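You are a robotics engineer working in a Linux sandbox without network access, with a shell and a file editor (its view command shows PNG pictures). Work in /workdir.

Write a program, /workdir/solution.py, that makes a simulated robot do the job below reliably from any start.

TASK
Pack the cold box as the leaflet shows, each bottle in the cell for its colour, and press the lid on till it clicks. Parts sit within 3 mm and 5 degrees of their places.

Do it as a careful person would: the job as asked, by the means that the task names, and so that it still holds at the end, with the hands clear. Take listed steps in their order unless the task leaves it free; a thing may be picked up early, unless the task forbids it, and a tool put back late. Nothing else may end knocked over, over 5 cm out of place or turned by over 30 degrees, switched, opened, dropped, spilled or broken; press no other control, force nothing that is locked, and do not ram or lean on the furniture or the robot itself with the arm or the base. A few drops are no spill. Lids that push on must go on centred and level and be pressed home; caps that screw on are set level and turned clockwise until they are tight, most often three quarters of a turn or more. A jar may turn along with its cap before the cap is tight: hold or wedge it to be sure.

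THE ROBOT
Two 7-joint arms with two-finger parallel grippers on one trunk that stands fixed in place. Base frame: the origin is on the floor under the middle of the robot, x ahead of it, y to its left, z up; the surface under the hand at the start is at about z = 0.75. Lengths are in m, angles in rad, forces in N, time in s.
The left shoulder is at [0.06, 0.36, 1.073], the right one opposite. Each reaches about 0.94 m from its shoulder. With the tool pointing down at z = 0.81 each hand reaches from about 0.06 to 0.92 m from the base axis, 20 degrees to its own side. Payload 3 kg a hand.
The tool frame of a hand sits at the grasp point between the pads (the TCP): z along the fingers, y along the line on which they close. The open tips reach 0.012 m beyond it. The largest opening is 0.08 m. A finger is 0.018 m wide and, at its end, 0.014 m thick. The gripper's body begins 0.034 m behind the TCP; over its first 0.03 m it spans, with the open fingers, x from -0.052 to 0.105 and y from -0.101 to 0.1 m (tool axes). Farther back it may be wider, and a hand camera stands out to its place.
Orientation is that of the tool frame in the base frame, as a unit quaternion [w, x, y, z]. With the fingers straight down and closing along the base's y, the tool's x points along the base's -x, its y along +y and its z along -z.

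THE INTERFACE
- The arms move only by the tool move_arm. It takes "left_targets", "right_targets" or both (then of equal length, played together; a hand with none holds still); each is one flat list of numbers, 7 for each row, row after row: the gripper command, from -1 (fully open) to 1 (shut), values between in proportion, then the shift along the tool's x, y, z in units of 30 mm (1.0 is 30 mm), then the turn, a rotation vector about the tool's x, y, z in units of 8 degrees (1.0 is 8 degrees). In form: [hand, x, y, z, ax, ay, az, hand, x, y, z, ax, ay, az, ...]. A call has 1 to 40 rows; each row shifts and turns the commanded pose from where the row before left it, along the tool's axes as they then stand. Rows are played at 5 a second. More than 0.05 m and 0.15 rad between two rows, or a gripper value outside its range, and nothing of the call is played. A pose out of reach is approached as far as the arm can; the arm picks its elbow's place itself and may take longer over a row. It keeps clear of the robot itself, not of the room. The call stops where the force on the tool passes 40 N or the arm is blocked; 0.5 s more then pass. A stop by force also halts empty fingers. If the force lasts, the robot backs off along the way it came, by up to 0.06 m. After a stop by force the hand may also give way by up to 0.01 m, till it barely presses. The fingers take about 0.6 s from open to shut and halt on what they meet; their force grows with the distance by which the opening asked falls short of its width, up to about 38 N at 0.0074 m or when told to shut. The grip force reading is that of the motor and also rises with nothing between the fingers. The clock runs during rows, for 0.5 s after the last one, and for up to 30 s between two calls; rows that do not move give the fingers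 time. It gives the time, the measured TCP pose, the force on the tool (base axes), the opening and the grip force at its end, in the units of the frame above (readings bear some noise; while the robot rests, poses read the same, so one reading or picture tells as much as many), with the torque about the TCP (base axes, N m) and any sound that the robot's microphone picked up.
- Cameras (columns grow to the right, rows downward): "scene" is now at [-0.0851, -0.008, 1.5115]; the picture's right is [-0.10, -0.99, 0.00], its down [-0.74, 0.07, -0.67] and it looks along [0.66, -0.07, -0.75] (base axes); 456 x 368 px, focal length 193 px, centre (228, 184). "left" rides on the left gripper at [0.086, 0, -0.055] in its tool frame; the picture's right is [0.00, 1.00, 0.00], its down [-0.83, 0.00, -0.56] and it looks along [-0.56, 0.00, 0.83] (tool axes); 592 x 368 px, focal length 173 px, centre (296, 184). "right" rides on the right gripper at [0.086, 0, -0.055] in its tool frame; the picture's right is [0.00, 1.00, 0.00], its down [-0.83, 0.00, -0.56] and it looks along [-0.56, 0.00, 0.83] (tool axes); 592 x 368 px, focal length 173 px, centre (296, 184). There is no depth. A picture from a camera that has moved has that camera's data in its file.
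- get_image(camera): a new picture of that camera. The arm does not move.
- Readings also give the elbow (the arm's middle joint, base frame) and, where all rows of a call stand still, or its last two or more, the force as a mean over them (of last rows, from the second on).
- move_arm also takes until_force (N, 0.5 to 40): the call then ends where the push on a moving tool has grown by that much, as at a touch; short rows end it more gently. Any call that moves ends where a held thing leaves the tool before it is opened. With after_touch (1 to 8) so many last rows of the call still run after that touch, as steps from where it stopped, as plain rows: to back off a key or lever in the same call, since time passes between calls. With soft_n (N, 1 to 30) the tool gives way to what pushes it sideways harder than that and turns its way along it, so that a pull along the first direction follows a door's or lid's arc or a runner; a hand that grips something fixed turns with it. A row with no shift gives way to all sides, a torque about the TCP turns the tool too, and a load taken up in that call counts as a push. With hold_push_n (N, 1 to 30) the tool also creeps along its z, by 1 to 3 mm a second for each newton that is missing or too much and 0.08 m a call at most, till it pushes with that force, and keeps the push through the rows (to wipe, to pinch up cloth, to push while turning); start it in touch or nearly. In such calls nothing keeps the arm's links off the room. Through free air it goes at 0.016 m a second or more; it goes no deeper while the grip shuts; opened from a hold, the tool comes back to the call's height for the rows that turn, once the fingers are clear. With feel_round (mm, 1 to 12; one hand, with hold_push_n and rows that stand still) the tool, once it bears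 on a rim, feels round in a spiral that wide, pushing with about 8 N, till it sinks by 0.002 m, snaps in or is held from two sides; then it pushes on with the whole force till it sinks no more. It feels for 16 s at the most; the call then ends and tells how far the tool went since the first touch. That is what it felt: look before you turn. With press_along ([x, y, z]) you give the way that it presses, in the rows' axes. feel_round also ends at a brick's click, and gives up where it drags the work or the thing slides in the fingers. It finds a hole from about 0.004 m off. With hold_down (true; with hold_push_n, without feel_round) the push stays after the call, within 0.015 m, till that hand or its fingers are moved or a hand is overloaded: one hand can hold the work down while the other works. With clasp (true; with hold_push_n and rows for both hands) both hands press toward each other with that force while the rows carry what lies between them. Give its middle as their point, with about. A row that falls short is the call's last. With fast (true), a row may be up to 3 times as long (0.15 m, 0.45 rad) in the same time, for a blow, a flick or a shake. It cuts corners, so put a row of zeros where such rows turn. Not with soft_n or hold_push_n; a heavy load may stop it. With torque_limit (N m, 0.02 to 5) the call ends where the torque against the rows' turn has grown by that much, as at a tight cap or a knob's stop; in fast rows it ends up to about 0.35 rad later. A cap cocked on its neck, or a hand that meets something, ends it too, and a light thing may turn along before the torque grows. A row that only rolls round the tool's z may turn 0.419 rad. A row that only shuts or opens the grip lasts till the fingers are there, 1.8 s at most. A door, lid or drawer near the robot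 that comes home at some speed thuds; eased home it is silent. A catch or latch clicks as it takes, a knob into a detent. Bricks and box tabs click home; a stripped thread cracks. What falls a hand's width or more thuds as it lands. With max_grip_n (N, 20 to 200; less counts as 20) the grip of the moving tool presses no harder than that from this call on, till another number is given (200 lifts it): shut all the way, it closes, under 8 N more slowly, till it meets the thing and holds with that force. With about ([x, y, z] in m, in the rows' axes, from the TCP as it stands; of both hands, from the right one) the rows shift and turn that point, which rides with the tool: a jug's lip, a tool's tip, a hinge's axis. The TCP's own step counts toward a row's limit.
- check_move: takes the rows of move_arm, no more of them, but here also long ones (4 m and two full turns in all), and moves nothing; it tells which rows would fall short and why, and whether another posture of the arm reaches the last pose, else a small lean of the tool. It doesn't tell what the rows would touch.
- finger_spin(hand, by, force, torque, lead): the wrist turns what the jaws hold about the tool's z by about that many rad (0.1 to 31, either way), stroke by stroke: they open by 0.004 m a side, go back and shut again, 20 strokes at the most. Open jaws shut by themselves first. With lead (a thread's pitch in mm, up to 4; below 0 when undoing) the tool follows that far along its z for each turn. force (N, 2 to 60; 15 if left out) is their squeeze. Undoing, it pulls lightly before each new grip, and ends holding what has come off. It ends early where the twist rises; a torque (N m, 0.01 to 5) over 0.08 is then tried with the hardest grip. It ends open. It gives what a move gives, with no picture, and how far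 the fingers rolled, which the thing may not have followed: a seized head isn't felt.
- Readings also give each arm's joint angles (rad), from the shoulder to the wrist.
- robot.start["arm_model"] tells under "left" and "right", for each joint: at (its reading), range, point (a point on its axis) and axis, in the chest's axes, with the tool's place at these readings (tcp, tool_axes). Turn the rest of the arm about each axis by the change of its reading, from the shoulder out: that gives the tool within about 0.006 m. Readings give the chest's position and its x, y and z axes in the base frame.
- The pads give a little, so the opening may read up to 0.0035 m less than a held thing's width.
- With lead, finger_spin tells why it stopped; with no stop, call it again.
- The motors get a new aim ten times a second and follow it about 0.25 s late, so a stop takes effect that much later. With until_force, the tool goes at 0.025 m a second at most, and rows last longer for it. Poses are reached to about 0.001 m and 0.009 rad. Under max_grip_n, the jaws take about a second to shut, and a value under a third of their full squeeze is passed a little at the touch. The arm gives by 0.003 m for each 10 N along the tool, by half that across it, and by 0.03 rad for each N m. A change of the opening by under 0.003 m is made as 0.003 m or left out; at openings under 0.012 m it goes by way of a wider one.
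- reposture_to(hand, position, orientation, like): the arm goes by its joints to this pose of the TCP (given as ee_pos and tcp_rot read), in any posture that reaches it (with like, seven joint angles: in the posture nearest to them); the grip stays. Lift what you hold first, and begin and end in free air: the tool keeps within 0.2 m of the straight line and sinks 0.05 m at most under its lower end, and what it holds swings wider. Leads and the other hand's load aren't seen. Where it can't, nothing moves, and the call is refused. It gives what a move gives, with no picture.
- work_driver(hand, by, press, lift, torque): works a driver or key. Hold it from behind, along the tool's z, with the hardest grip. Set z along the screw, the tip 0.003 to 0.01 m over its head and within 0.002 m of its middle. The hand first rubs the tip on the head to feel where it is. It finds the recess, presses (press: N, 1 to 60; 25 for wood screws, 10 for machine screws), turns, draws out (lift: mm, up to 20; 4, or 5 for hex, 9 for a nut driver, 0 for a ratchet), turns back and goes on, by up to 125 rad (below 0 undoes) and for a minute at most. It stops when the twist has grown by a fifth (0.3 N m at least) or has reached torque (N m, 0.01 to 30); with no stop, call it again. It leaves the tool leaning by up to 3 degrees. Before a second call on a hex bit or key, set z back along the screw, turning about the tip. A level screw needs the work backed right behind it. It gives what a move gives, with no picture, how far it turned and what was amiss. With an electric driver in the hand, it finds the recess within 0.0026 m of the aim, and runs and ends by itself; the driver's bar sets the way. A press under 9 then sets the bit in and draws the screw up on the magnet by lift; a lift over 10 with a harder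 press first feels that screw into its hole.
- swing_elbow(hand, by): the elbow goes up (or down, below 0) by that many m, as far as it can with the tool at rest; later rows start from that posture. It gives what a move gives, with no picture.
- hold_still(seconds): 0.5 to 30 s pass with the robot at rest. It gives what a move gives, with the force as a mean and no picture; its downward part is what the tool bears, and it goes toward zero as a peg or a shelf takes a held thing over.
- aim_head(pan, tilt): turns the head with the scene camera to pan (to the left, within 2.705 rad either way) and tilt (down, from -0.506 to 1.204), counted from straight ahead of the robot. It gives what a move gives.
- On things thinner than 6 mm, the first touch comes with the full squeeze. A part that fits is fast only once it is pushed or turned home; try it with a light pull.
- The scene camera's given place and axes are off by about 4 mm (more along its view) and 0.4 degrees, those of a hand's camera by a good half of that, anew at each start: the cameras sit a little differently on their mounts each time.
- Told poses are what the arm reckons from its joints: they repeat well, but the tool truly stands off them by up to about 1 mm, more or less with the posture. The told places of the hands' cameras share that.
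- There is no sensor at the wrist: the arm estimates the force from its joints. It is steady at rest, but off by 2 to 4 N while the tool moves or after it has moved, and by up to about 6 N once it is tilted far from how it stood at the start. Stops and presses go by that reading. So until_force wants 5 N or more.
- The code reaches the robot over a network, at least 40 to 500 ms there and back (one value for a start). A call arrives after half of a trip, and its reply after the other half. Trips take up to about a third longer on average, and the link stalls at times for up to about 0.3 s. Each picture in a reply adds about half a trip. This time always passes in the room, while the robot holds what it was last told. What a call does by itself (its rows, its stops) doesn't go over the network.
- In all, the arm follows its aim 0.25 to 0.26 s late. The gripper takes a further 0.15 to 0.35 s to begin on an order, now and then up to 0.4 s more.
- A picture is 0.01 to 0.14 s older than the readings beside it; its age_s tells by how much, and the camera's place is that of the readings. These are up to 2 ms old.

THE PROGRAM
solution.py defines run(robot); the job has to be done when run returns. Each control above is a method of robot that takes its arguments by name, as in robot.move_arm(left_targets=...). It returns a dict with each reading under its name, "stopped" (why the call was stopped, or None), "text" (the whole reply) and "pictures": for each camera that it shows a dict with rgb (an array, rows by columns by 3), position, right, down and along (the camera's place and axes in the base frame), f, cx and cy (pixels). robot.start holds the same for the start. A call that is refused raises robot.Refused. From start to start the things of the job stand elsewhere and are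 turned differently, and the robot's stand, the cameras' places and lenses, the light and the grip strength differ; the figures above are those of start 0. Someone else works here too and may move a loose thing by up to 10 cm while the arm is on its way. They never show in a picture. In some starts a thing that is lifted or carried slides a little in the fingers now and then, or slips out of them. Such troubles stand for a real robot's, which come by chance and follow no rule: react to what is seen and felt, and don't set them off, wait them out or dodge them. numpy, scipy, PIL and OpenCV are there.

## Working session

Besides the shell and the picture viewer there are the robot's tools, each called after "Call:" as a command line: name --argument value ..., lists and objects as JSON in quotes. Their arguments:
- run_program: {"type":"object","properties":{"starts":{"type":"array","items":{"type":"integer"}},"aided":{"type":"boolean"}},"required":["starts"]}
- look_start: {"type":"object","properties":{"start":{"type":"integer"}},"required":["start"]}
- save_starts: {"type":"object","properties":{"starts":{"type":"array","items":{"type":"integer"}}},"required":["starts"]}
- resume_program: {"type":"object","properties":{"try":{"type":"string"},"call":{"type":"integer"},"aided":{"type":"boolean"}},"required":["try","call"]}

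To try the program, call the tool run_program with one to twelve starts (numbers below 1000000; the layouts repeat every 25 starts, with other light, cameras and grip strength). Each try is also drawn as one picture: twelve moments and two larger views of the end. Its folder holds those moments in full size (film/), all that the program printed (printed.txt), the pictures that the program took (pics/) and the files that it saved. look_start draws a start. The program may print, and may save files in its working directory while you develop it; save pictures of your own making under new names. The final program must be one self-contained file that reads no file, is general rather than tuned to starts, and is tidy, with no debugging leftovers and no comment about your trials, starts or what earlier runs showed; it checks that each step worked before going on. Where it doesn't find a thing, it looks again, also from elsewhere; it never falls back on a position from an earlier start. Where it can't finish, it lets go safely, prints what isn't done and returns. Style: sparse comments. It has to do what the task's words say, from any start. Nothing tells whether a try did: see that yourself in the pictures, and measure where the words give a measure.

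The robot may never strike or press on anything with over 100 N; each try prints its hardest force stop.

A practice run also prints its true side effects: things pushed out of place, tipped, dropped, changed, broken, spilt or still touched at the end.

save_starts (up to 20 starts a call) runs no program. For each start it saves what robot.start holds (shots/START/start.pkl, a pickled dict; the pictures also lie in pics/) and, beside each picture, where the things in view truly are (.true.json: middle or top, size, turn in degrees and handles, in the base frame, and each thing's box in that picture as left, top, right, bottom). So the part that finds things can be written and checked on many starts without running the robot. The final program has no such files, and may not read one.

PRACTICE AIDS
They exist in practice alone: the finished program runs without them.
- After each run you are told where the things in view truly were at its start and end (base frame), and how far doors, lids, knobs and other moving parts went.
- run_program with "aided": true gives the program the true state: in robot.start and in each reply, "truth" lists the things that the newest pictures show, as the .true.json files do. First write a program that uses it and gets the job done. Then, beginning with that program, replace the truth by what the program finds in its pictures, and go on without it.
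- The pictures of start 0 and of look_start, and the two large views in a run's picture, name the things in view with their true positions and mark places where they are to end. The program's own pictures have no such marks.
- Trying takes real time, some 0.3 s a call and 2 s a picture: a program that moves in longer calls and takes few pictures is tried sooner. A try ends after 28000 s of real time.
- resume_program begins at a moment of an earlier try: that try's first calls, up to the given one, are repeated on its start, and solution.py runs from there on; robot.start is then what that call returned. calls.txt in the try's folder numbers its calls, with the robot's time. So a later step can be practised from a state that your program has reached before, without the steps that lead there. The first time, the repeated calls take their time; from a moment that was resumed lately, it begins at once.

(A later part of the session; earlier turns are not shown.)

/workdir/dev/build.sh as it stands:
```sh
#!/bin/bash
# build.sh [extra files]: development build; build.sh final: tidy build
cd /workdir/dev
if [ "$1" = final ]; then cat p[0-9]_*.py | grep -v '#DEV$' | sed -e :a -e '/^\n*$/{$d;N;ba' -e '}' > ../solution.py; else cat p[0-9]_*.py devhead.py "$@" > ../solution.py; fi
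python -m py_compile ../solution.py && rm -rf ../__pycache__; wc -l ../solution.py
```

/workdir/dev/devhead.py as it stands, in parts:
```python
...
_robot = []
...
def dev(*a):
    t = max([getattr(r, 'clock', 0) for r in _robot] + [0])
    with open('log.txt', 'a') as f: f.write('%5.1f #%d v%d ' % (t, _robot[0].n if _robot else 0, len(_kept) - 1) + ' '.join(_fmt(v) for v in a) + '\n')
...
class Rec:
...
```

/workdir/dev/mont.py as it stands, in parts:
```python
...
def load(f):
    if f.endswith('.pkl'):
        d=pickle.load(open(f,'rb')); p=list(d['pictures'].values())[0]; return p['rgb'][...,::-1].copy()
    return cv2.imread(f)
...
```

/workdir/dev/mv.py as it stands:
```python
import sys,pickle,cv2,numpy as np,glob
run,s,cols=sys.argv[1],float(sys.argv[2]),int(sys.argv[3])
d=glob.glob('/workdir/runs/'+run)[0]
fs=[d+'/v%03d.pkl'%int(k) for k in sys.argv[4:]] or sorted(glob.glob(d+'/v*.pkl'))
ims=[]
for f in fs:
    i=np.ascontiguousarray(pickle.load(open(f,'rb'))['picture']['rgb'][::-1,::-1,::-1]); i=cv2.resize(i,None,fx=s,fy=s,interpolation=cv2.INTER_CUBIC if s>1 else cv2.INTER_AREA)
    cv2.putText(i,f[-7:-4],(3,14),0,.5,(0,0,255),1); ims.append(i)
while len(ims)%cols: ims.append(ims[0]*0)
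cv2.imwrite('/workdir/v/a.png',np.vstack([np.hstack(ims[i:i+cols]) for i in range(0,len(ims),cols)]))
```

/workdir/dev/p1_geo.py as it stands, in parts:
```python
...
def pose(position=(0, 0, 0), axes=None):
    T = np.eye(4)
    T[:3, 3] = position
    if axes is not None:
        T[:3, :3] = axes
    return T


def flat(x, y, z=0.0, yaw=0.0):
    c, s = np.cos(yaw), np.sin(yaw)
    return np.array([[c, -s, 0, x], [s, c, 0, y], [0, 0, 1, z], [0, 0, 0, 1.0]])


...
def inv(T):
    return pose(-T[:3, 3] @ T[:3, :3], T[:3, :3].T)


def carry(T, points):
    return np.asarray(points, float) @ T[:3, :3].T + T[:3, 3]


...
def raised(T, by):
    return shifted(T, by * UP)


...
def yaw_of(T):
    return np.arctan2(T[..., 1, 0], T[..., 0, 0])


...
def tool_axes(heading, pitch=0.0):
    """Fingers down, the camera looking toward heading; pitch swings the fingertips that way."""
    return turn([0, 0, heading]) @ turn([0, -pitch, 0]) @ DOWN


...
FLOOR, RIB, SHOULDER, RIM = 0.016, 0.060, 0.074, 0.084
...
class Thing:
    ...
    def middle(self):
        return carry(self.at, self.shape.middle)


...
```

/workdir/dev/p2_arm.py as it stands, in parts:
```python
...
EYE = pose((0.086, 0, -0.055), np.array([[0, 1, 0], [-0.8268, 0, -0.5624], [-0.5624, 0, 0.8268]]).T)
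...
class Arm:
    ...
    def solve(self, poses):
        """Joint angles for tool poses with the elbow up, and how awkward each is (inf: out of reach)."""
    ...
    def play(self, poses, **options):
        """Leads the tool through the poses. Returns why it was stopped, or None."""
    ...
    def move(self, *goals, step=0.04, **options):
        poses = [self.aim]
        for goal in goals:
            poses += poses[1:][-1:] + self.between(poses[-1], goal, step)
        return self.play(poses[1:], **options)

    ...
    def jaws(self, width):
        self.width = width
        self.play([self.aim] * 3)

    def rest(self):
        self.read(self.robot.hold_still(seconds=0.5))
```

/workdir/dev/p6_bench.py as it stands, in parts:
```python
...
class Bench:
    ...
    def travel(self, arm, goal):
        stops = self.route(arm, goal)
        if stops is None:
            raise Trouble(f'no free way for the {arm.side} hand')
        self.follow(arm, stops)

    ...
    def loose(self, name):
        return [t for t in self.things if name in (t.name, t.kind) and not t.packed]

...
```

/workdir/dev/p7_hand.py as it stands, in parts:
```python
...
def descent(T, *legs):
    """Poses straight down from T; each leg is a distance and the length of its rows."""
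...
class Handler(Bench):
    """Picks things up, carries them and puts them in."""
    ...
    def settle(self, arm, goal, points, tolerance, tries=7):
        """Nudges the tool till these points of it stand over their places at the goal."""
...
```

```bash
cd /workdir; ls runs; cat runs/009_start12/log.txt | cut -c1-220
```

```text
003_start10
004_start10
005_start10
006_start0
006_start4
007_start13
007_start2
007_start26
007_start5
007_start7
007_start8
008_start10
008_start11
009_start10
009_start11
009_start12
  0.0 #0 v-1 board 1.97 0.927
  4.5 #1 v-1 KEY left joints allow a turn about the tool's z of [4.538, -2.967]
  7.2 #2 v-1 KEY right joints allow a turn about the tool's z of [1.222, -4.887]
  7.2 #3 v-1 KEY taken 
 12.8 #7 v2 calib 0.02 0.96 -1.88 [-2.4 -0.3 0.6 3.7 -1.0 1.0]
 12.8 #7 v2 calib 0.0006 0.959 -0.155 [-2.2 0.7 -0.8 3.7 -0.9 0.9]
 30.7 #17 v7 read [3.0 5.0] [9.4 9.4 9.6]
 30.7 #17 v7 read [0.0 3.0] [9.5 9.4 8.7]
 30.7 #17 v7 bottle pink 0.88 0.823 [370.4 -175.6 46.2] 0.398
 30.7 #17 v7 bottle pink 0.871 0.898 [273.1 77.7 46.4] 0.415
 30.7 #17 v7 bottle green 0.827 0.859 [366.9 50.5 45.7] 0.428
 30.7 #17 v7 bottle green 0.805 0.853 [267.8 -34.9 45.9] 0.828
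 30.7 #17 v7 bottle yellow 0.789 0.902 [189.7 52.5 46.4] 0.066
 30.7 #17 v7 bottle yellow 0.788 0.875 [374.7 -55.4 46.0] 0.272
 49.8 #24 v10 calib 0.02 0.939 1.85 [1.5 0.9 -1.2 0.1 0.4 -1.4]
 49.8 #24 v10 calib 0.0006 0.938 0.111 [1.7 -0.0 0.2 0.1 0.5 -1.6]
 57.2 #28 v12 lid 0.944 [-309.6 -66.6 0.3] 102
 57.2 #28 v12 PLAN long divider left [0.0 0.0 53.5] 0 0 0.296
 66.1 #32 v14 refit long divider 0.793 384 [0.4 1.1 0.9 4.3 -2.2 0.6]
 69.8 #34 v14 settle 0 [0.4 -0.2 -0.0]
 71.8 #35 v14 KEY left_mean force [-0.63, 0.94, 3.58]
 71.8 #35 v14 KEY right_mean force [0.36, 0.64, 0.45]
 71.8 #35 v14 shut 2.2 44.7 [-0.7 1.0 3.5]
 76.2 #38 v15 wide -0.389 [0.4 -0.4 1.7 -5.8 -4.0 -0.5] [0.1 0.1 1.0 1.2 3.2 1.0]
 76.2 #38 v15 gauge 0.96 172 [0.4 -0.4 0.2 -5.1 -1.3 -0.4] box 0.779 497 [-0.4 -0.2 0.1 0.1 -2.0 1.7]
 78.0 #40 v16 wide -7.33 [-0.7 -0.4 -0.0 -4.9 34.0 -1.8] [0.1 0.1 1.0 1.2 6.2 0.9]
 78.0 #40 v16 gauge 0.945 174 [0.2 -0.4 0.3 -3.9 0.6 -2.2] box 0.741 496 [-0.0 0.3 -0.0 1.6 1.0 -0.1]
 86.8 #47 v16 settle 6 [-0.0 0.6 -0.6 -0.0 0.6 -0.1]
 89.7 #48 v16 KEY stopped in row 9 (left hand) the force on the tool changed by as much as was asked; the commanded pose now lies on the row's line, as far along as the tool got
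 89.7 #48 v16 down 7 [0.9 0.0 40.2] [-1.0 0.9 3.4]
 93.7 #49 v16 KEY stopped in row 15 (left hand) the force on the tool changed by as much as was asked; the commanded pose now lies on the row's line, as far along as the tool got
 93.7 #49 v16 down 14 [-2.1 -0.4 21.8] [-3.2 -1.6 7.2]
 97.8 #50 v16 down 14 [0.7 -0.5 -1.8] [2.6 1.7 9.8]
102.1 #53 v17 check long divider 0.948 184 [0.0 0.2 1.6 -6.1 -4.6 6.0] [0.5 0.3 2.6 2.2 17.9 1.2]
102.1 #53 v17 PLAN short divider left [18.0 0.0 51.0] 0 0 0.028
110.5 #57 v19 refit short divider 0.91 253 [0.2 1.4 1.0 3.8 -1.5 0.2]
114.2 #59 v19 settle 0 [0.3 0.4 0.5]
116.2 #60 v19 shut 2.2 45.2 [-0.5 0.1 2.6]
122.2 #63 v20 wide 2.08 [0.2 0.1 1.8 -4.2 -11.4 7.4] [0.3 0.1 1.2 1.5 7.0 1.6]
122.2 #63 v20 gauge 0.864 129 [0.3 0.0 0.2 -3.0 0.1 6.9] box 0.964 752 [-0.1 -0.3 0.5 -1.1 -0.1 0.7]
124.1 #65 v21 wide 2.1 [0.2 0.0 1.8 -4.4 -10.9 6.6] [0.3 0.1 1.2 1.4 6.9 1.7]
124.1 #65 v21 gauge 0.878 129 [0.3 -0.0 0.2 -3.4 0.1 5.8] box 0.934 712 [-0.0 0.0 -0.1 -1.5 0.3 -0.1]
125.8 #66 v21 settle 1 [0.5 -0.5 0.3 -0.3 -0.5 0.0]
132.0 #67 v21 down 7 [0.2 0.3 -0.4] [-0.8 -0.7 6.5]
135.5 #70 v22 check short divider 0.92 113 [-1.4 0.0 2.6 1.8 4.4 -8.0] [1.7 0.3 1.6 2.7 19.3 1.6]
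135.5 #70 v22 PLAN short divider left [18.0 0.0 51.0] 0 0 0.0381
142.9 #74 v24 refit short divider 0.92 253 [0.2 1.1 1.1 5.2 1.6 2.4]
146.5 #76 v24 settle 0 [-0.2 -0.3 0.1]
148.2 #77 v24 shut 2.2 45.3 [-1.5 0.2 2.5]
154.1 #80 v25 wide -0.81 [-0.8 0.1 2.9 -5.2 -15.0 7.7] [0.3 0.1 1.1 1.4 6.8 1.5]
154.1 #80 v25 gauge 0.916 129 [-0.3 0.1 0.2 -3.5 -0.8 7.2] box 0.957 747 [-0.1 -0.0 -0.2 -1.3 -0.4 -2.2]
155.8 #82 v26 wide -0.985 [-0.4 0.0 1.4 -3.5 -9.9 6.3] [0.3 0.1 1.2 1.5 10.8 1.6]
155.8 #82 v26 gauge 0.934 129 [-0.2 -0.0 0.0 -2.8 -1.4 5.8] box 0.952 728 [0.0 0.5 0.1 0.8 1.8 1.0]
155.8 #82 v26 settle 0 [0.4 -0.0 -0.6 0.3 -0.0 -0.7]
163.1 #83 v26 KEY stopped in row 27 (left hand) the force on the tool changed by as much as was asked; the commanded pose now lies on the row's line, as far along as the tool got
163.1 #83 v26 down 7 [0.1 0.4 0.2] [-2.1 -0.2 2.7]
166.7 #86 v27 check short divider 0.941 97 [0.0 -0.5 2.2 -0.9 1.0 -2.1] [2.0 0.3 2.7 2.8 19.7 1.8]
166.7 #86 v27 PLAN ice pack left [0.0 0.0 79.5] 0 0.006 0.485
169.9 #88 v28 refit ice pack 0.923 120 [0.9 -0.7 -0.1 -2.0 0.1 -4.1]
173.6 #90 v28 settle 0 [0.4 0.1 0.1]
175.6 #91 v28 shut 19.9 45.1 [-0.2 0.5 2.9]
181.2 #94 v29 wide -0.887 [0.3 -0.2 -0.4 2.8 3.4 1.6] [0.2 0.1 0.3 1.8 5.6 2.0]
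181.2 #94 v29 gauge 0.801 102 [0.4 -0.2 0.0 2.7 -0.6 0.6] box 0.918 449 [0.4 0.7 0.0 -1.6 -3.9 -0.1]
183.1 #96 v30 wide 1.32 [0.2 -0.2 0.3 4.2 6.5 0.5] [0.2 0.1 0.2 1.7 5.2 2.2]
183.1 #96 v30 gauge 0.867 99 [0.2 -0.1 0.1 3.4 1.2 2.9] box 0.9 459 [-0.1 0.2 0.3 2.5 1.9 1.0]
184.8 #97 v30 settle 1 [0.2 -0.1 0.9 0.2 -0.1 0.9]
190.7 #98 v30 down 7 [0.7 0.2 6.3] [-1.1 0.4 2.3]
194.2 #101 v31 check ice pack 0.894 77 [0.6 -0.2 -0.9 9.3 -1.6 3.3] [0.6 0.5 0.6 9.6 13.2 2.6]
194.2 #101 v31 PLAN ice pack left [0.0 0.0 79.5] 0 0.006 0.477
198.6 #103 v32 refit ice pack 0.952 120 [0.3 -0.4 -0.1 0.9 1.3 5.7]
202.4 #105 v32 settle 0 [-0.3 -0.1 -0.3]
204.3 #106 v32 shut 19.9 45.8 [-1.9 0.0 2.7]
209.3 #109 v33 wide 0.565 [0.8 -0.1 -0.3 2.7 -0.8 0.6] [0.2 0.1 0.2 1.6 4.7 1.8]
209.3 #109 v33 gauge 0.905 102 [0.7 -0.1 -0.2 2.5 0.4 0.3] box 0.982 372 [-0.2 -0.6 -1.0 1.1 1.8 1.0]
211.0 #111 v34 wide -0.95 [0.5 -0.1 -0.4 1.8 2.5 0.3] [0.2 0.1 0.3 1.6 5.1 1.9]
211.0 #111 v34 gauge 0.895 102 [0.5 -0.2 -0.1 1.9 -0.8 -0.5] box 0.977 372 [0.0 -0.2 0.4 -0.1 -0.2 -0.4]
217.3 #116 v34 settle 5 [-0.6 0.3 0.2 -0.3 0.2 0.5]
223.2 #117 v34 down 7 [0.2 -0.4 6.5] [0.4 -0.7 0.8]
227.0 #120 v35 check ice pack 0.8 68 [0.9 -0.7 -5.2 -1.6 13.4 6.9] [0.9 0.6 1.0 13.6 16.8 2.7]
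227.0 #120 v35 PLAN logger right [3.0 0.0 85.0] 0 0 0.401
239.4 #123 v36 refit logger 0.775 52 [-0.1 0.5 0.0 1.5 -2.3 -0.0]
244.0 #125 v36 settle 0 [0.1 0.1 0.8]
245.9 #126 v36 shut 13.7 44.5 [0.6 1.7 0.6]
250.8 #129 v37 wide 5.52 [-0.3 -0.7 2.8 -1.0 -43.0 0.0] [1.0 0.1 1.2 3.1 41.6 5.0]
250.8 #129 v37 gauge 0.829 56 [0.0 -0.7 0.0 -1.3 -0.2 0.0] box 0.858 245 [-1.0 -0.3 -0.5 -1.3 -0.1 -1.2]
252.6 #131 v38 wide 2.87 [-0.8 0.6 1.8 -0.6 44.6 -0.0] [1.0 0.1 0.8 3.6 29.2 5.0]
252.6 #131 v38 gauge 0.673 60 [-0.2 0.6 -0.1 0.5 -0.1 -0.0] box 0.935 240 [0.3 0.1 0.1 -1.8 1.0 0.5]
254.4 #132 v38 settle 1 [0.1 0.3 0.5 0.1 0.3 0.5]
259.7 #133 v38 down 7 [0.9 0.8 -1.0] [-0.3 -1.1 5.2]
263.3 #136 v39 check logger 0.718 23 [-0.5 0.6 2.3 -0.0 2.2 0.0] [1.3 0.7 1.4 15.8 17.4 20.0]
263.3 #136 v39 PLAN pink bottle left [0.0 0.0 86.5] 0 0 0.000153
275.6 #139 v40 refit pink bottle 0.854 109 [0.8 -1.0 1.7 -11.2 -1.6 0.0]
281.0 #142 v40 settle 1 [0.3 0.5 -0.1]
283.1 #143 v40 shut 28.8 45.7 [-1.4 -0.8 1.6]
288.8 #146 v41 wide 13 [-3.0 0.3 2.8 3.5 -4.2 0.0] [0.2 0.1 0.4 2.7 5.0 5.0]
288.8 #146 v41 gauge 0.697 103 [-0.7 0.9 -0.1 3.0 4.0 0.0] box 0.94 307 [0.9 0.6 0.7 -2.5 0.8 0.7]
290.5 #148 v42 wide 17.6 [-2.9 0.3 2.6 3.0 -1.9 -0.1] [0.2 0.1 0.4 2.7 5.3 5.0]
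290.5 #148 v42 gauge 0.638 103 [-0.7 0.9 -0.0 2.8 4.0 -0.0] box 0.947 319 [-0.0 -0.0 -0.2 -0.5 -1.0 0.0]
290.5 #148 v42 settle 0 [-0.5 -0.2 -0.5 -0.5 -0.2 -0.5]
297.7 #149 v42 down 7 [0.0 -0.3 0.8] [0.8 0.4 3.4]
301.1 #152 v43 check pink bottle 0.704 90 [1.0 -0.4 1.7 10.3 -13.7 0.0] [0.5 0.3 0.6 4.8 8.7 20.0]
301.1 #152 v43 PLAN yellow bottle left [0.0 0.0 86.5] 0 0 0.00459
304.2 #154 v44 refit yellow bottle 0.803 110 [1.7 -0.8 2.2 -10.5 -4.8 -0.0]
308.1 #156 v44 settle 0 [-0.5 0.4 0.3]
310.0 #157 v44 shut 28.8 44.9 [-0.5 -0.1 3.0]
314.9 #160 v45 wide 2.15 [-1.2 0.4 1.6 3.5 -4.8 -0.0] [0.2 0.1 0.3 2.9 4.5 5.0]
314.9 #160 v45 gauge 0.746 101 [0.1 0.7 -0.2 5.0 4.1 -0.1] box 0.921 311 [-0.1 -0.0 0.2 3.3 -1.5 -0.0]
316.7 #162 v46 wide 2.63 [0.1 0.6 -0.3 3.6 14.5 -0.0] [0.2 0.1 0.3 3.0 4.4 5.0]
316.7 #162 v46 gauge 0.678 101 [-0.1 0.6 0.1 3.6 3.6 -0.0] box 0.918 318 [-0.0 0.2 -0.4 0.5 0.8 0.0]
318.4 #163 v46 settle 1 [0.3 -0.2 -0.9 0.4 -0.1 -0.9]
325.0 #164 v46 down 7 [0.4 -0.8 1.4] [0.1 0.7 2.9]
328.7 #167 v47 check yellow bottle 0.758 87 [1.9 -0.7 1.9 11.7 -12.7 0.0] [0.5 0.3 0.6 4.7 8.8 20.0]
328.7 #167 v47 PLAN green bottle left [0.0 0.0 86.5] 0 0 0.00592
331.9 #169 v48 refit green bottle 0.845 108 [0.7 -0.8 1.6 -5.4 -1.7 -0.0]
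336.6 #171 v48 settle 0 [0.1 0.2 0.5]
338.5 #172 v48 shut 29.1 45 [-1.3 0.4 2.9]
343.9 #175 v49 wide 5.38 [-0.7 0.5 -0.1 4.9 26.3 0.0] [0.2 0.1 0.2 3.0 4.5 5.0]
343.9 #175 v49 gauge 0.731 102 [-0.4 0.6 0.0 7.1 4.9 0.0] box 0.93 309 [0.0 -0.3 0.0 0.7 -0.0 0.1]
345.7 #177 v50 wide 12.3 [-1.1 0.5 0.1 3.0 29.1 0.0] [0.2 0.1 0.2 2.9 4.7 5.0]
345.7 #177 v50 gauge 0.674 102 [-0.6 0.6 0.1 4.3 4.4 -0.0] box 0.937 317 [0.0 0.0 0.1 1.1 -0.2 0.0]
345.7 #177 v50 settle 0 [-0.6 0.4 0.4 -0.4 0.5 0.3]
352.6 #178 v50 KEY stopped in row 26 (left hand) the force on the tool changed by as much as was asked; the commanded pose now lies on the row's line, as far along as the tool got
352.6 #178 v50 down 7 [-0.5 0.2 0.9] [-2.5 0.1 3.7]
356.1 #181 v51 check green bottle 0.786 94 [1.2 0.5 0.2 11.0 -4.0 0.0] [0.5 0.3 0.6 4.4 9.2 20.0]
356.1 #181 v51 PLAN yellow bottle left [0.0 0.0 86.5] 0 0 0.000439
360.4 #183 v52 refit yellow bottle 0.856 108 [1.2 -1.0 2.2 -12.1 -1.9 -0.0]
365.1 #186 v52 settle 1 [-0.0 -0.2 0.0]
366.9 #187 v52 shut 28.8 45.4 [-2.0 0.7 2.0]
373.1 #190 v53 wide 4.54 [-1.5 0.2 -0.1 2.6 29.2 -0.1] [0.2 0.1 0.2 2.8 5.7 5.0]
373.1 #190 v53 gauge 0.734 102 [-0.5 0.4 -0.2 2.0 3.5 0.0] box 0.914 272 [-0.1 0.5 0.3 1.7 -0.5 -0.1]
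374.8 #192 v54 wide 17.4 [-2.2 0.2 2.2 2.0 -8.3 -0.1] [0.2 0.1 0.3 2.6 4.8 5.0]
374.8 #192 v54 gauge 0.692 102 [-0.6 0.4 0.0 2.2 3.0 0.0] box 0.948 274 [0.1 -0.4 0.0 0.1 -0.4 0.2]
374.8 #192 v54 settle 0 [-0.7 0.4 -0.5 -0.7 0.4 -0.5]
382.2 #193 v54 down 7 [0.3 0.4 1.1] [-0.3 0.2 2.4]
385.8 #196 v55 check yellow bottle 0.761 90 [1.9 -0.8 2.7 -11.3 -10.9 -0.0] [0.5 0.4 0.6 5.0 8.4 20.0]
385.8 #196 v55 PLAN green bottle left [0.0 0.0 86.5] 0 0 0.00376
389.7 #198 v56 refit green bottle 0.834 109 [1.1 -1.1 1.4 -10.2 -1.7 -0.0]
393.4 #200 v56 settle 0 [-0.5 -0.3 0.3]
395.5 #201 v56 shut 28.8 45.2 [-0.6 0.6 2.6]
401.3 #204 v57 wide 5.78 [-1.2 0.2 -0.1 5.0 33.3 0.1] [0.2 0.1 0.2 2.9 5.1 5.0]
401.3 #204 v57 gauge 0.658 103 [-0.3 0.2 -0.0 3.3 5.0 0.1] box 0.867 308 [-0.3 0.1 -0.2 0.9 0.6 -0.3]
403.2 #206 v58 wide 5.92 [-1.0 0.3 -0.0 3.7 29.6 0.0] [0.2 0.1 0.2 2.9 5.0 5.0]
403.2 #206 v58 gauge 0.685 103 [-0.5 0.3 0.1 1.5 4.5 0.0] box 0.933 309 [-0.0 0.0 -0.0 -0.1 0.3 0.1]
403.2 #206 v58 settle 0 [-0.0 0.7 -0.6 0.2 0.9 -0.8]
410.4 #207 v58 down 7 [0.1 -0.0 1.5] [0.9 1.4 2.9]
414.0 #210 v59 check green bottle 0.673 85 [1.5 -0.4 2.2 -6.8 -10.1 -0.0] [0.6 0.4 0.6 6.3 9.6 20.0]
414.0 #210 v59 PLAN pink bottle left [0.0 0.0 86.5] 0 0 0.0213
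418.0 #212 v60 refit pink bottle 0.876 110 [0.3 -0.9 2.0 -11.7 3.8 -0.0]
421.8 #214 v60 settle 0 [0.3 0.6 -0.4]
423.7 #215 v60 shut 28.8 45 [-0.5 -0.2 3.6]
429.2 #218 v61 wide 16.8 [-1.9 0.2 0.4 -0.0 31.0 0.0] [0.2 0.1 0.2 2.8 5.0 5.0]
429.2 #218 v61 gauge 0.611 102 [-0.6 0.4 0.2 1.8 4.9 -0.0] box 0.776 295 [-0.0 -0.1 -0.3 -1.6 1.7 2.8]
430.9 #220 v62 wide 13.6 [-2.1 0.1 0.6 2.3 29.7 0.1] [0.2 0.1 0.2 2.9 5.5 5.0]
430.9 #220 v62 gauge 0.622 102 [-0.4 0.5 0.1 3.4 3.3 -0.0] box 0.842 305 [-0.1 0.1 0.1 1.8 1.0 -1.2]
430.9 #220 v62 settle 0 [0.6 0.9 0.0 0.6 0.8 0.2]
438.0 #221 v62 down 7 [1.7 0.4 1.3] [-0.6 0.1 3.6]
441.7 #224 v63 check pink bottle 0.738 73 [1.3 -0.2 2.3 1.5 -12.4 0.0] [0.6 0.4 0.6 7.0 9.5 20.0]
441.7 #224 v63 PLAN lid left [-15.0 0.0 68.0] 20 0 1.32
446.2 #226 v64 refit lid 0.904 290 [2.9 -0.5 0.5 4.0 1.5 -0.1]
452.8 #230 v64 settle 2 [-0.4 0.3 0.1]
455.1 #231 v64 shut 13.7 45 [-0.3 0.9 2.7]
458.4 #233 v64 Traceback (most recent call last):
  File "solution.py", line 1515, in run
    b.pack('lid', [flat(0, 0, SHOULDER)])
    ~~~~~~^^^^^^^^^^^^^^^^^^^^^^^^^^^^^^^
  File "solution.py", line 1460, in pack
    self.pick(plan)
    ~~~~~~~~~^^^^^^
  File "solution.py", line 1392, in pick
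    raise Trouble(f'the fingers missed the {thing.name}')
<run_path>.Trouble: the fingers missed the lid
```

```bash
cd /workdir; python dev/mv.py 009_start12 2 1 64 12 && echo ok; python - <<'E'
import pickle
p=pickle.load(open('/workdir/runs/009_start12/v064.pkl','rb'))
for t in p['truth']['things'] if isinstance(p['truth'],dict) else p['truth']: print(t)
E
```

```text
ok
{'name': 'long divider', 'centre': [0.74, 0.109, 0.803], 'size': [0.166, 0.003, 0.056], 'yaw': -135.0, 'tilt': 0, 'foot_top_z': [0.775, 0.831]}
{'name': 'short divider', 'centre': [0.757, 0.127, 0.803], 'size': [0.099, 0.003, 0.056], 'yaw': 135.0, 'tilt': 0, 'foot_top_z': [0.775, 0.831]}
{'name': 'short divider', 'centre': [0.722, 0.092, 0.803], 'size': [0.099, 0.003, 0.056], 'yaw': 135.0, 'tilt': 0, 'foot_top_z': [0.775, 0.831]}
{'name': 'ice pack', 'centre': [0.815, 0.185, 0.818], 'size': [0.02, 0.098, 0.086], 'yaw': -135.0, 'tilt': 0, 'foot_top_z': [0.775, 0.861]}
{'name': 'ice pack', 'centre': [0.664, 0.034, 0.818], 'size': [0.02, 0.098, 0.086], 'yaw': -134.0, 'tilt': 0, 'foot_top_z': [0.775, 0.861]}
{'name': 'pink yoghurt bottle', 'centre': [0.795, 0.126, 0.821], 'size': [0.043, 0.043, 0.092], 'yaw': 32.0, 'tilt': 0, 'foot_top_z': [0.775, 0.867]}
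{'name': 'yellow yoghurt bottle', 'centre': [0.76, 0.163, 0.821], 'size': [0.043, 0.043, 0.092], 'yaw': -31.0, 'tilt': 0, 'foot_top_z': [0.775, 0.867]}
{'name': 'green yoghurt bottle', 'centre': [0.723, 0.054, 0.821], 'size': [0.043, 0.043, 0.092], 'yaw': 19.0, 'tilt': 0, 'foot_top_z': [0.775, 0.867]}
{'name': 'yellow yoghurt bottle', 'centre': [0.761, 0.09, 0.821], 'size': [0.043, 0.043, 0.092], 'yaw': 43.0, 'tilt': 0, 'foot_top_z': [0.775, 0.867]}
{'name': 'green yoghurt bottle', 'centre': [0.724, 0.127, 0.821], 'size': [0.043, 0.043, 0.092], 'yaw': -57.0, 'tilt': 0, 'foot_top_z': [0.775, 0.867]}
{'name': 'pink yoghurt bottle', 'centre': [0.688, 0.091, 0.821], 'size': [0.043, 0.043, 0.092], 'yaw': -156.0, 'tilt': 0, 'foot_top_z': [0.775, 0.867]}
{'name': 'temperature logger', 'centre': [0.661, 0.068, 0.819], 'size': [0.015, 0.015, 0.088], 'yaw': -135.0, 'tilt': 0, 'foot_top_z': [0.775, 0.863]}
{'name': 'cold box lid', 'centre': [0.909, 0.378, 0.795], 'size': [0.268, 0.133, 0.072], 'yaw': -33.0, 'tilt': 0, 'foot_top_z': [0.759, 0.831]}
{'name': 'cold box', 'centre': [0.74, 0.109, 0.801], 'size': [0.268, 0.133, 0.084], 'yaw': -135.0, 'tilt': 0, 'foot_top_z': [0.759, 0.843]}
{'name': 'packing board', 'centre': [0.695, 0.153, 0.767], 'size': [0.78, 0.296, 0.034], 'yaw': -135.0, 'tilt': 0, 'foot_top_z': [0.75, 0.784]}
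```

View /workdir/v/a.png

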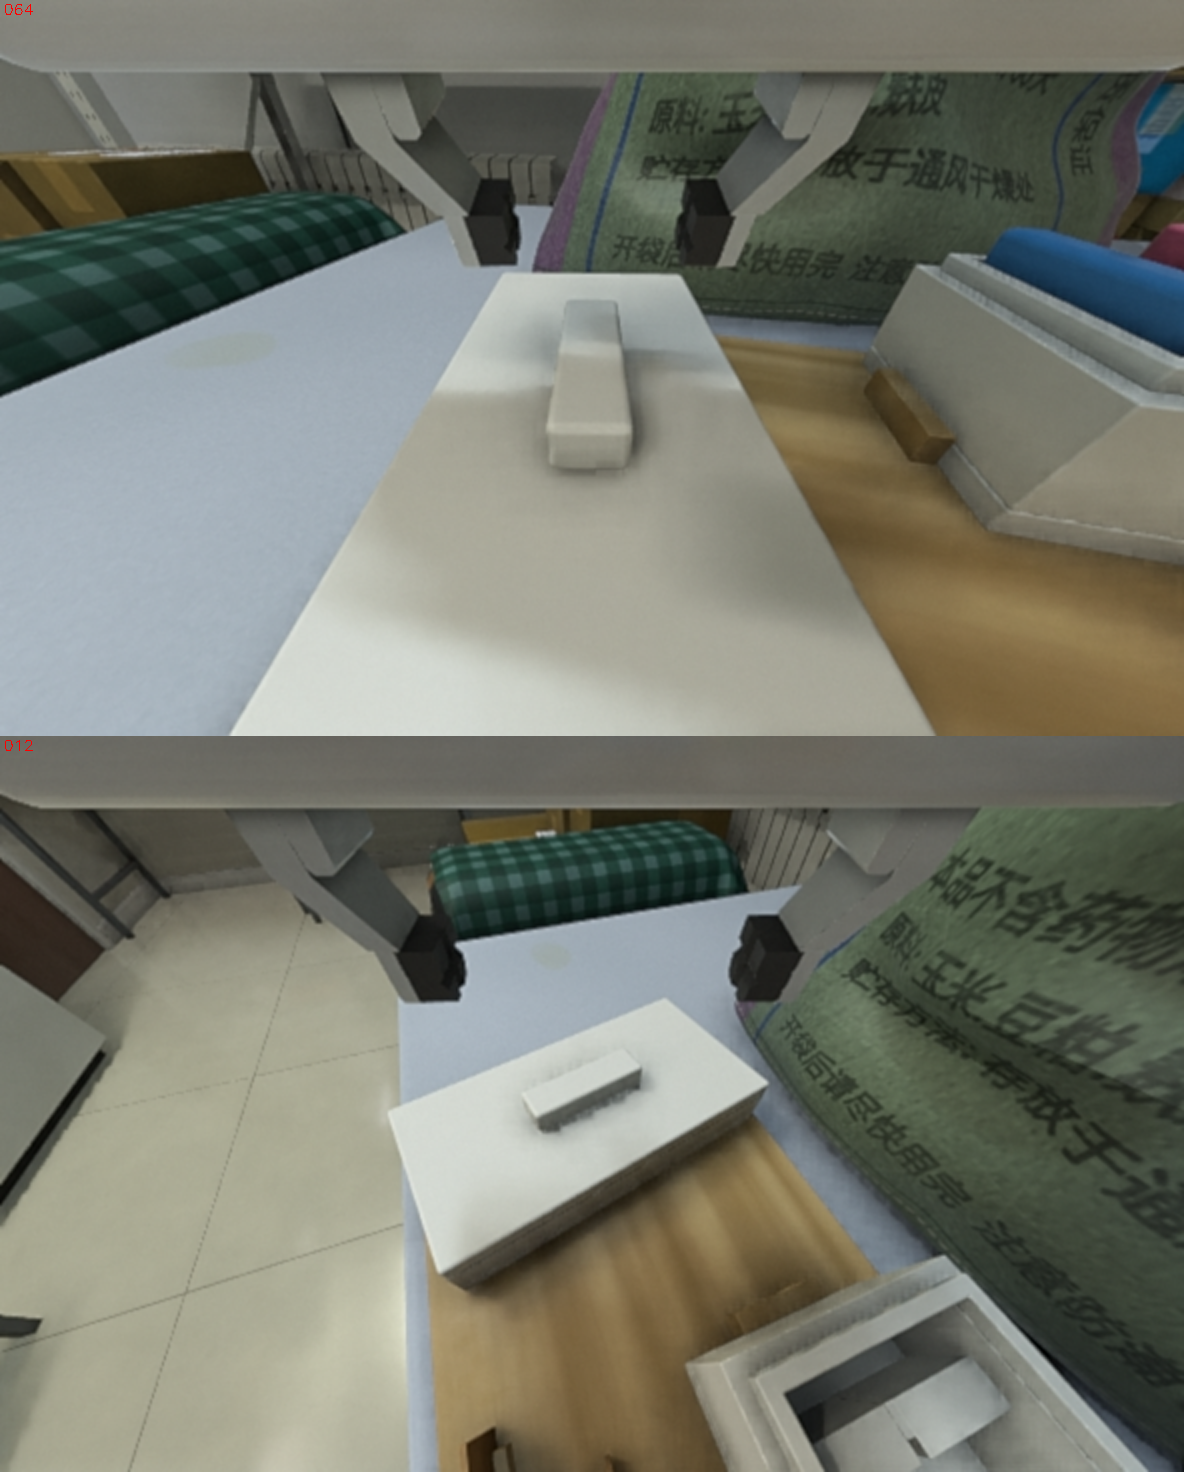

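```bash
cd /workdir; ls runs/009_start12 | head -80 | tr '\n' ' '; echo; sed -n 224,236p runs/009_start12/calls.txt | cut -c1-400
```

```text
calls.txt film film.png log.txt pics printed.txt solution.py v000.pkl v001.pkl v002.pkl v003.pkl v004.pkl v005.pkl v006.pkl v007.pkl v008.pkl v009.pkl v010.pkl v011.pkl v012.pkl v013.pkl v014.pkl v015.pkl v016.pkl v017.pkl v018.pkl v019.pkl v020.pkl v021.pkl v022.pkl v023.pkl v024.pkl v025.pkl v026.pkl v027.pkl v028.pkl v029.pkl v030.pkl v031.pkl v032.pkl v033.pkl v034.pkl v035.pkl v036.pkl v037.pkl v038.pkl v039.pkl v040.pkl v041.pkl v042.pkl v043.pkl v044.pkl v045.pkl v046.pkl v047.pkl v048.pkl v049.pkl v050.pkl v051.pkl v052.pkl v053.pkl v054.pkl v055.pkl v056.pkl v057.pkl v058.pkl v059.pkl v060.pkl v061.pkl v062.pkl v063.pkl v064.pkl 
224 442.1 s get_image
225 446.2 s move_arm
226 446.6 s get_image
227 448.0 s move_arm
228 450.7 s move_arm
229 451.8 s move_arm
230 452.8 s move_arm
231 455.1 s move_arm
232 457.0 s move_arm
233 458.4 s move_arm
```

```bash
cd /workdir; cat > solution.py <<'E'
import numpy as np, pickle, os
def run(robot):
    print([k for k in robot.start]); print(os.getcwd(), os.path.exists('/workdir/runs/009_start12/log.txt'))
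    def snap(n):
        from PIL import Image
        Image.fromarray(robot.get_image(camera='left')['pictures']['left']['rgb'][::-1, ::-1]).save(n + '.png')
    snap('s0')
    for w in (0.03, 0.024, 0.02, 0.016, 0.012, 0):
        r = robot.move_arm(left_targets=[1 - 2 * w / 0.08, 0, 0, 0, 0, 0, 0] * 3)
        print(w, r['left_opening'], r['left_finger_force'], r['left_ft_force'])
        if w in (0.024, 0): snap('s%d' % (w * 1000 + 1))
E
```

```text
(no output)
```

Call:
resume_program --try "009_start12" --call 230 --aided true

```text
start 12: the program ran to its end; ended at 467 s after 9 calls; force stops 0; side effects: cold lid is still touched; picture: runs/010_start12/film.png
truly, at the start (base frame, m): long divider middle [0.672, 0.218, 0.787], turned -135.0 degrees; short divider middle [0.679, 0.304, 0.787], turned -135.0 degrees; short divider middle [0.587, 0.212, 0.787], turned -135.0 degrees; ice pack middle [0.469, 0.047, 0.802], turned -135.0 degrees; ice pack middle [0.412, -0.009, 0.802], turned -135.0 degrees; pink yoghurt bottle middle [0.601, -0.139, 0.805], turned 2.0 degrees; yellow yoghurt bottle middle [0.435, -0.117, 0.805], turned -62.0 degrees; green yoghurt bottle middle [0.525, -0.055, 0.805], turned -27.0 degrees; yellow yoghurt bottle middle [0.642, -0.062, 0.805], turned 12.0 degrees; green yoghurt bottle middle [0.515, -0.186, 0.805], turned -103.0 degrees; pink yoghurt bottle middle [0.353, -0.029, 0.805], turned 143.0 degrees; temperature logger middle [0.54, 0.104, 0.803], turned -135.0 degrees; cold box lid middle [0.909, 0.378, 0.795], turned -33.0 degrees; cold box leaflet middle [0.656, -0.3, 0.883], turned -135.0 degrees; packing board middle [0.695, 0.153, 0.767], turned -135.0 degrees; cold box middle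 [0.739, 0.11, 0.801], turned -135.0 degrees
truly, at the end (base frame, m): ice pack middle [0.815, 0.185, 0.818], turned -135.0 degrees; ice pack middle [0.664, 0.034, 0.818], turned -134.0 degrees; pink yoghurt bottle middle [0.795, 0.126, 0.821], turned 32.0 degrees; yellow yoghurt bottle middle [0.76, 0.163, 0.821], turned -31.0 degrees; green yoghurt bottle middle [0.723, 0.054, 0.821], turned 19.0 degrees; yellow yoghurt bottle middle [0.761, 0.09, 0.821], turned 43.0 degrees; green yoghurt bottle middle [0.724, 0.127, 0.821], turned -57.0 degrees; pink yoghurt bottle middle [0.688, 0.091, 0.821], turned -156.0 degrees; cold box lid middle [0.909, 0.377, 0.795], turned -33.0 degrees; cold box middle [0.74, 0.109, 0.801], turned -135.0 degrees; packing board middle [0.695, 0.153, 0.767], turned -135.0 degrees
['stopped', 'text', 'clock', 'left_ee_pos', 'left_tcp_rot', 'left_ft_force', 'left_torque', 'left_opening', 'left_finger_force', 'left_joint angles', 'left_elbow', 'right_ee_pos', 'right_tcp_rot', 'right_ft_force', 'right_torque', 'right_opening', 'right_finger_force', 'right_joint angles', 'right_elbow', "left joints allow a turn about the tool's z of", 'chest position', 'chest axes', 'head pan, tilt', 'truth', 'pictures', 'arm_model']
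/workdir/runs/010_start12 True
0.03 0.03 0.0 [-0.8, 0.8, 1.7]
0.024 0.0244 2.3 [-0.8, 0.8, 1.7]
0.02 0.016 25.4 [-1.7, 1.5, 3.9]
0.016 0.0171 12.0 [-1.4, 0.6, 2.5]
0.012 0.0151 22.7 [-0.9, 0.6, 1.9]
0 0.0137 44.5 [-0.8, 0.6, 2.1]
```

```bash
cd /workdir/runs/010_start12; python - <<'E'
import cv2,numpy as np
ims=[cv2.resize(cv2.imread(n+'.png')[20:260,190:410],None,fx=2.5,fy=2.5,interpolation=cv2.INTER_CUBIC) for n in('s0','s25','s1')]
cv2.imwrite('/workdir/v/a.png',np.hstack(ims))
E
```

```text
(no output)
```

View /workdir/v/a.png

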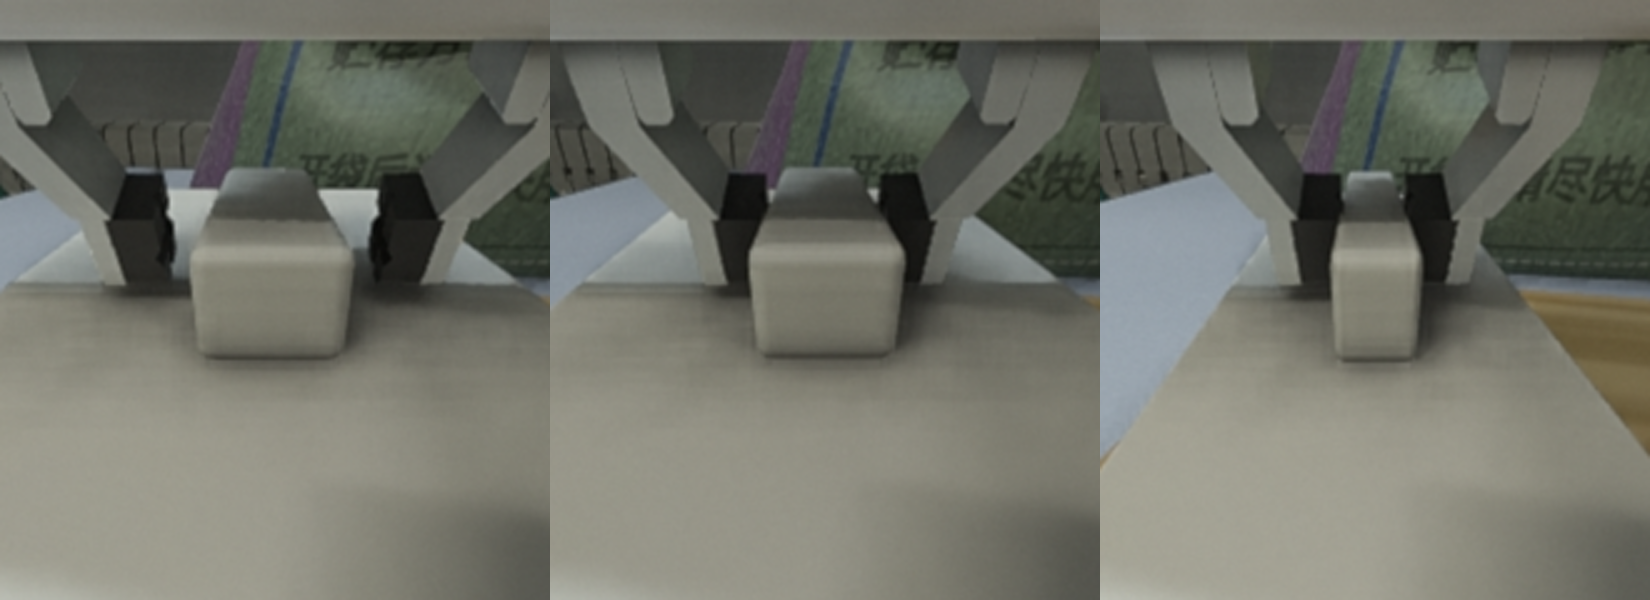

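```bash
cd /workdir/dev; cat >> devhead.py <<'E'
def restore(b, run, k):
    import glob
    d = glob.glob('/workdir/runs/' + run)[0]
    for j in range(k + 1):
        p = _pk.load(open(d + '/v%03d.pkl' % j, 'rb'))
        for a in b.arms:
            if a.side == p['name']: a.camera.mount, a.camera.gains, a.camera.known = p['mount'], p['gains'], True
    b.things = []
    for kind, at, c, packed in p['things']:
        t = Thing(kind, at, c); t.packed = packed; b.things.append(t)
        if kind in ('box', 'board', 'backdrop', 'leaflet'): setattr(b, kind, t)
    for a in b.arms:
        a.parked = a.side != p['name']
        if not a.parked: a.width = p['opening']
def tru(b, name, frame=None):
    T = _robot[0].last_pic.get('truth') or []
    T = T['things'] if isinstance(T, dict) else T
    for t in T:
        if name in t['name']: dev('TRUTH', t['name'], carry(inv(b.box.at if frame is None else frame), t['centre']) * 1e3, t['size'], t['yaw'], t['tilt'], t['foot_top_z'])
E
cat > e6.py <<'E'
def run(robot):
    import traceback
    robot = Rec(robot); b = Handler(robot); robot.bench = b
    restore(b, '009_start12', 64); a = b.arms[0]; lid = b.loose('lid')[0]
    ff = lambda: (a.opening * 1e3, a.reply['left_finger_force'], a.force)
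    try:
        g = a.at
        for w in (0.0235, 0.022, 0.0205):
            a.jaws(w); dev('w', w, *ff()); a.rest(); dev('w', w, *ff())
            a.play([raised(g, h) for h in (0.005, 0.015, 0.03)]); a.rest(); dev('up', *ff()); b.snap(a); tru(b, 'lid')
            a.play([raised(g, h) for h in (0.015, 0.005, 0.001, 0)]); a.jaws(0.04)
    except Exception:
        dev(traceback.format_exc()[-600:])
E
./build.sh e6.py
```

```text
1528 ../solution.py
```

Call:
resume_program --try "009_start12" --call 230 --aided true

```text
start 12: the program ran to its end; ended at 483 s after 21 calls; force stops 2, the hardest at 40 N; side effects: none; picture: runs/011_start12/film.png
truly, at the start (base frame, m): long divider middle [0.672, 0.218, 0.787], turned -135.0 degrees; short divider middle [0.679, 0.304, 0.787], turned -135.0 degrees; short divider middle [0.587, 0.212, 0.787], turned -135.0 degrees; ice pack middle [0.469, 0.047, 0.802], turned -135.0 degrees; ice pack middle [0.412, -0.009, 0.802], turned -135.0 degrees; pink yoghurt bottle middle [0.601, -0.139, 0.805], turned 2.0 degrees; yellow yoghurt bottle middle [0.435, -0.117, 0.805], turned -62.0 degrees; green yoghurt bottle middle [0.525, -0.055, 0.805], turned -27.0 degrees; yellow yoghurt bottle middle [0.642, -0.062, 0.805], turned 12.0 degrees; green yoghurt bottle middle [0.515, -0.186, 0.805], turned -103.0 degrees; pink yoghurt bottle middle [0.353, -0.029, 0.805], turned 143.0 degrees; temperature logger middle [0.54, 0.104, 0.803], turned -135.0 degrees; cold box lid middle [0.909, 0.378, 0.795], turned -33.0 degrees; cold box leaflet middle [0.656, -0.3, 0.883], turned -135.0 degrees; packing board middle [0.695, 0.153, 0.767], turned -135.0 degrees; cold box middle [0.739, 0.11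, 0.801], turned -135.0 degrees
truly, at the end (base frame, m): ice pack middle [0.815, 0.185, 0.818], turned -135.0 degrees; ice pack middle [0.664, 0.034, 0.818], turned -134.0 degrees; pink yoghurt bottle middle [0.795, 0.126, 0.821], turned 32.0 degrees; yellow yoghurt bottle middle [0.76, 0.163, 0.821], turned -31.0 degrees; green yoghurt bottle middle [0.723, 0.054, 0.821], turned 19.0 degrees; yellow yoghurt bottle middle [0.761, 0.09, 0.821], turned 43.0 degrees; green yoghurt bottle middle [0.724, 0.127, 0.821], turned -57.0 degrees; pink yoghurt bottle middle [0.688, 0.091, 0.821], turned -156.0 degrees; cold box lid middle [0.909, 0.377, 0.795], turned -33.0 degrees; cold box middle [0.74, 0.109, 0.801], turned -135.0 degrees; packing board middle [0.695, 0.153, 0.767], turned -135.0 degrees
```

```bash
cd /workdir; cat runs/011_start12/log.txt; python dev/mv.py 011_start12 0.9 3 && echo ok
```

```text
454.7 #1 v-1 w 0.0235 23.5 4.3 [-0.9 0.6 1.4]
456.1 #2 v-1 w 0.0235 23.2 3.1 [-0.8 0.6 1.3]
457.1 #3 v-1 STOP stopped in row 1 (left hand): the held thing left the tool; the commanded pose is now the measured one
458.6 #4 v-1 up 23.2 3.7 [-2.0 1.3 0.4]
458.6 #5 v-1 KEY taken 
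458.6 #5 v0 TRUTH cold box lid [-310.2 -68.1 39.4] [0.268, 0.133, 0.072] -33 0 [0.763, 0.835]
464.8 #8 v0 STOP stopped in row 3 (left hand): the held thing left the tool; the commanded pose is now the measured one
464.8 #8 v0 w 0.022 18.2 27.5 [-2.0 0.4 5.1]
466.2 #9 v0 w 0.022 22.1 2.3 [-1.8 0.5 4.4]
469.2 #11 v0 up 22.4 0.1 [-1.4 1.4 1.3]
469.2 #12 v1 TRUTH cold box lid [-310.2 -68.1 35.4] [0.268, 0.133, 0.072] -33 0 [0.759, 0.831]
471.1 #13 v1 STOP stopped in row 3 (left hand): the force on the tool passed its limit at 40 N (the readings are from after the stop); the commanded pose is now the measured one
471.1 #13 v1 KEY stops so far 1, the hardest at 40 N
474.8 #15 v1 w 0.0205 20.4 0.2 [-0.7 -0.5 1.6]
476.2 #16 v1 w 0.0205 20.4 0.1 [-1.1 -0.3 2.2]
479.3 #18 v1 up 20.4 0.1 [-0.9 1.9 0.7]
479.3 #19 v2 TRUTH cold box lid [-310.2 -68.1 35.4] [0.268, 0.133, 0.072] -33 0 [0.759, 0.831]
481.3 #20 v2 STOP stopped in row 3 (left hand): the force on the tool passed its limit at 40 N (the readings are from after the stop); the commanded pose is now the measured one
ok
```

View /workdir/v/a.png

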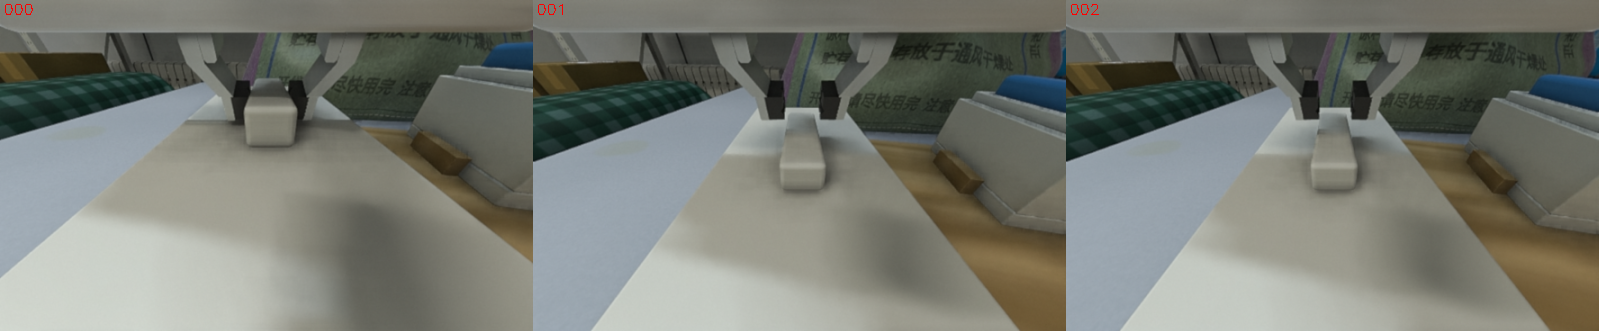

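```bash
cd /workdir/dev; cat > e6.py <<'E'
def run(robot):
    import traceback
    robot = Rec(robot); b = Handler(robot); robot.bench = b
    restore(b, '009_start12', 64); a = b.arms[0]; o = b.arms[1]; lid = b.loose('lid')[0]
    ff = lambda: (a.opening * 1e3, a.reply['left_finger_force'], a.force)
    try:
        lid.at = flat(0.909, 0.3775, 0.759, np.radians(-33.2))
        local = inv(lid.at) @ a.at; dev(local[:3, 3] * 1e3, local[:3, :3])
        a.hold = inv(pose(local[:3, 3] * (1, 0, 1), tool_axes(0, np.arctan2(local[0, 2], -local[2, 2]))))
        a.jaws(0); dev('shut', *ff()); a.load = lid
        a.play([raised(a.aim, h) for h in (0.005, 0.015, 0.03, 0.05)]); a.rest(); dev('up', *ff()); b.snap(a); tru(b, 'lid')
        cands = [b.box.at @ flat(0, 0, SHOULDER, y) for y in (0, np.pi)]
        costs = a.solve([c @ inv(a.hold) for c in cands])[1]; dev(costs); T = cands[int(np.argmin(costs))]
        tool = lambda h: raised(T, h) @ inv(a.hold)
        b.travel(a, tool(0.045)); b.settle(a, tool(0.045), np.zeros((1, 3)), 0.0005); b.snap(a); tru(b, 'lid')
        m = b.box.middle(); R = tool_axes(yaw_of(b.box.at) + np.pi, 0.5)
        o.move(pose(carry(b.box.at, (0.33, -0.02, 0.22)) - R @ EYE[:3, 3], R)); b.snap(o)
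        a.play(descent(a.aim, (0.045, 0.002)), until_force=7); dev('down', (a.at[2, 3] - tool(0)[2, 3]) * 1e3, *ff()); b.snap(o); tru(b, 'lid')
        for w in (0.016, 0.019, 0.022, 0.025, 0.035):
            a.jaws(w); dev('w', w, *ff()); b.snap(o); tru(b, 'lid')
        a.play([raised(a.aim, h) for h in (0.005, 0.015, 0.03, 0.06)]); b.snap(a); tru(b, 'lid')
    except Exception:
        dev(traceback.format_exc()[-600:])
E
./build.sh e6.py
```

```text
1538 ../solution.py
```

Call:
resume_program --try "009_start12" --call 230 --aided true

```text
start 12: the program ran to its end; ended at 488 s after 22 calls; force stops 0; side effects: none; picture: runs/012_start12/film.png
truly, at the start (base frame, m): long divider middle [0.672, 0.218, 0.787], turned -135.0 degrees; short divider middle [0.679, 0.304, 0.787], turned -135.0 degrees; short divider middle [0.587, 0.212, 0.787], turned -135.0 degrees; ice pack middle [0.469, 0.047, 0.802], turned -135.0 degrees; ice pack middle [0.412, -0.009, 0.802], turned -135.0 degrees; pink yoghurt bottle middle [0.601, -0.139, 0.805], turned 2.0 degrees; yellow yoghurt bottle middle [0.435, -0.117, 0.805], turned -62.0 degrees; green yoghurt bottle middle [0.525, -0.055, 0.805], turned -27.0 degrees; yellow yoghurt bottle middle [0.642, -0.062, 0.805], turned 12.0 degrees; green yoghurt bottle middle [0.515, -0.186, 0.805], turned -103.0 degrees; pink yoghurt bottle middle [0.353, -0.029, 0.805], turned 143.0 degrees; temperature logger middle [0.54, 0.104, 0.803], turned -135.0 degrees; cold box lid middle [0.909, 0.378, 0.795], turned -33.0 degrees; cold box leaflet middle [0.656, -0.3, 0.883], turned -135.0 degrees; packing board middle [0.695, 0.153, 0.767], turned -135.0 degrees; cold box middle [0.739, 0.11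, 0.801], turned -135.0 degrees
truly, at the end (base frame, m): cold box lid middle [0.744, 0.105, 0.879], turned 45.0 degrees; cold box middle [0.74, 0.109, 0.801], turned -135.0 degrees; packing board middle [0.695, 0.153, 0.767], turned -135.0 degrees; cold box leaflet middle [0.656, -0.3, 0.883], turned -135.0 degrees; woven sack middle [1.023, -0.026, 1.122]
```

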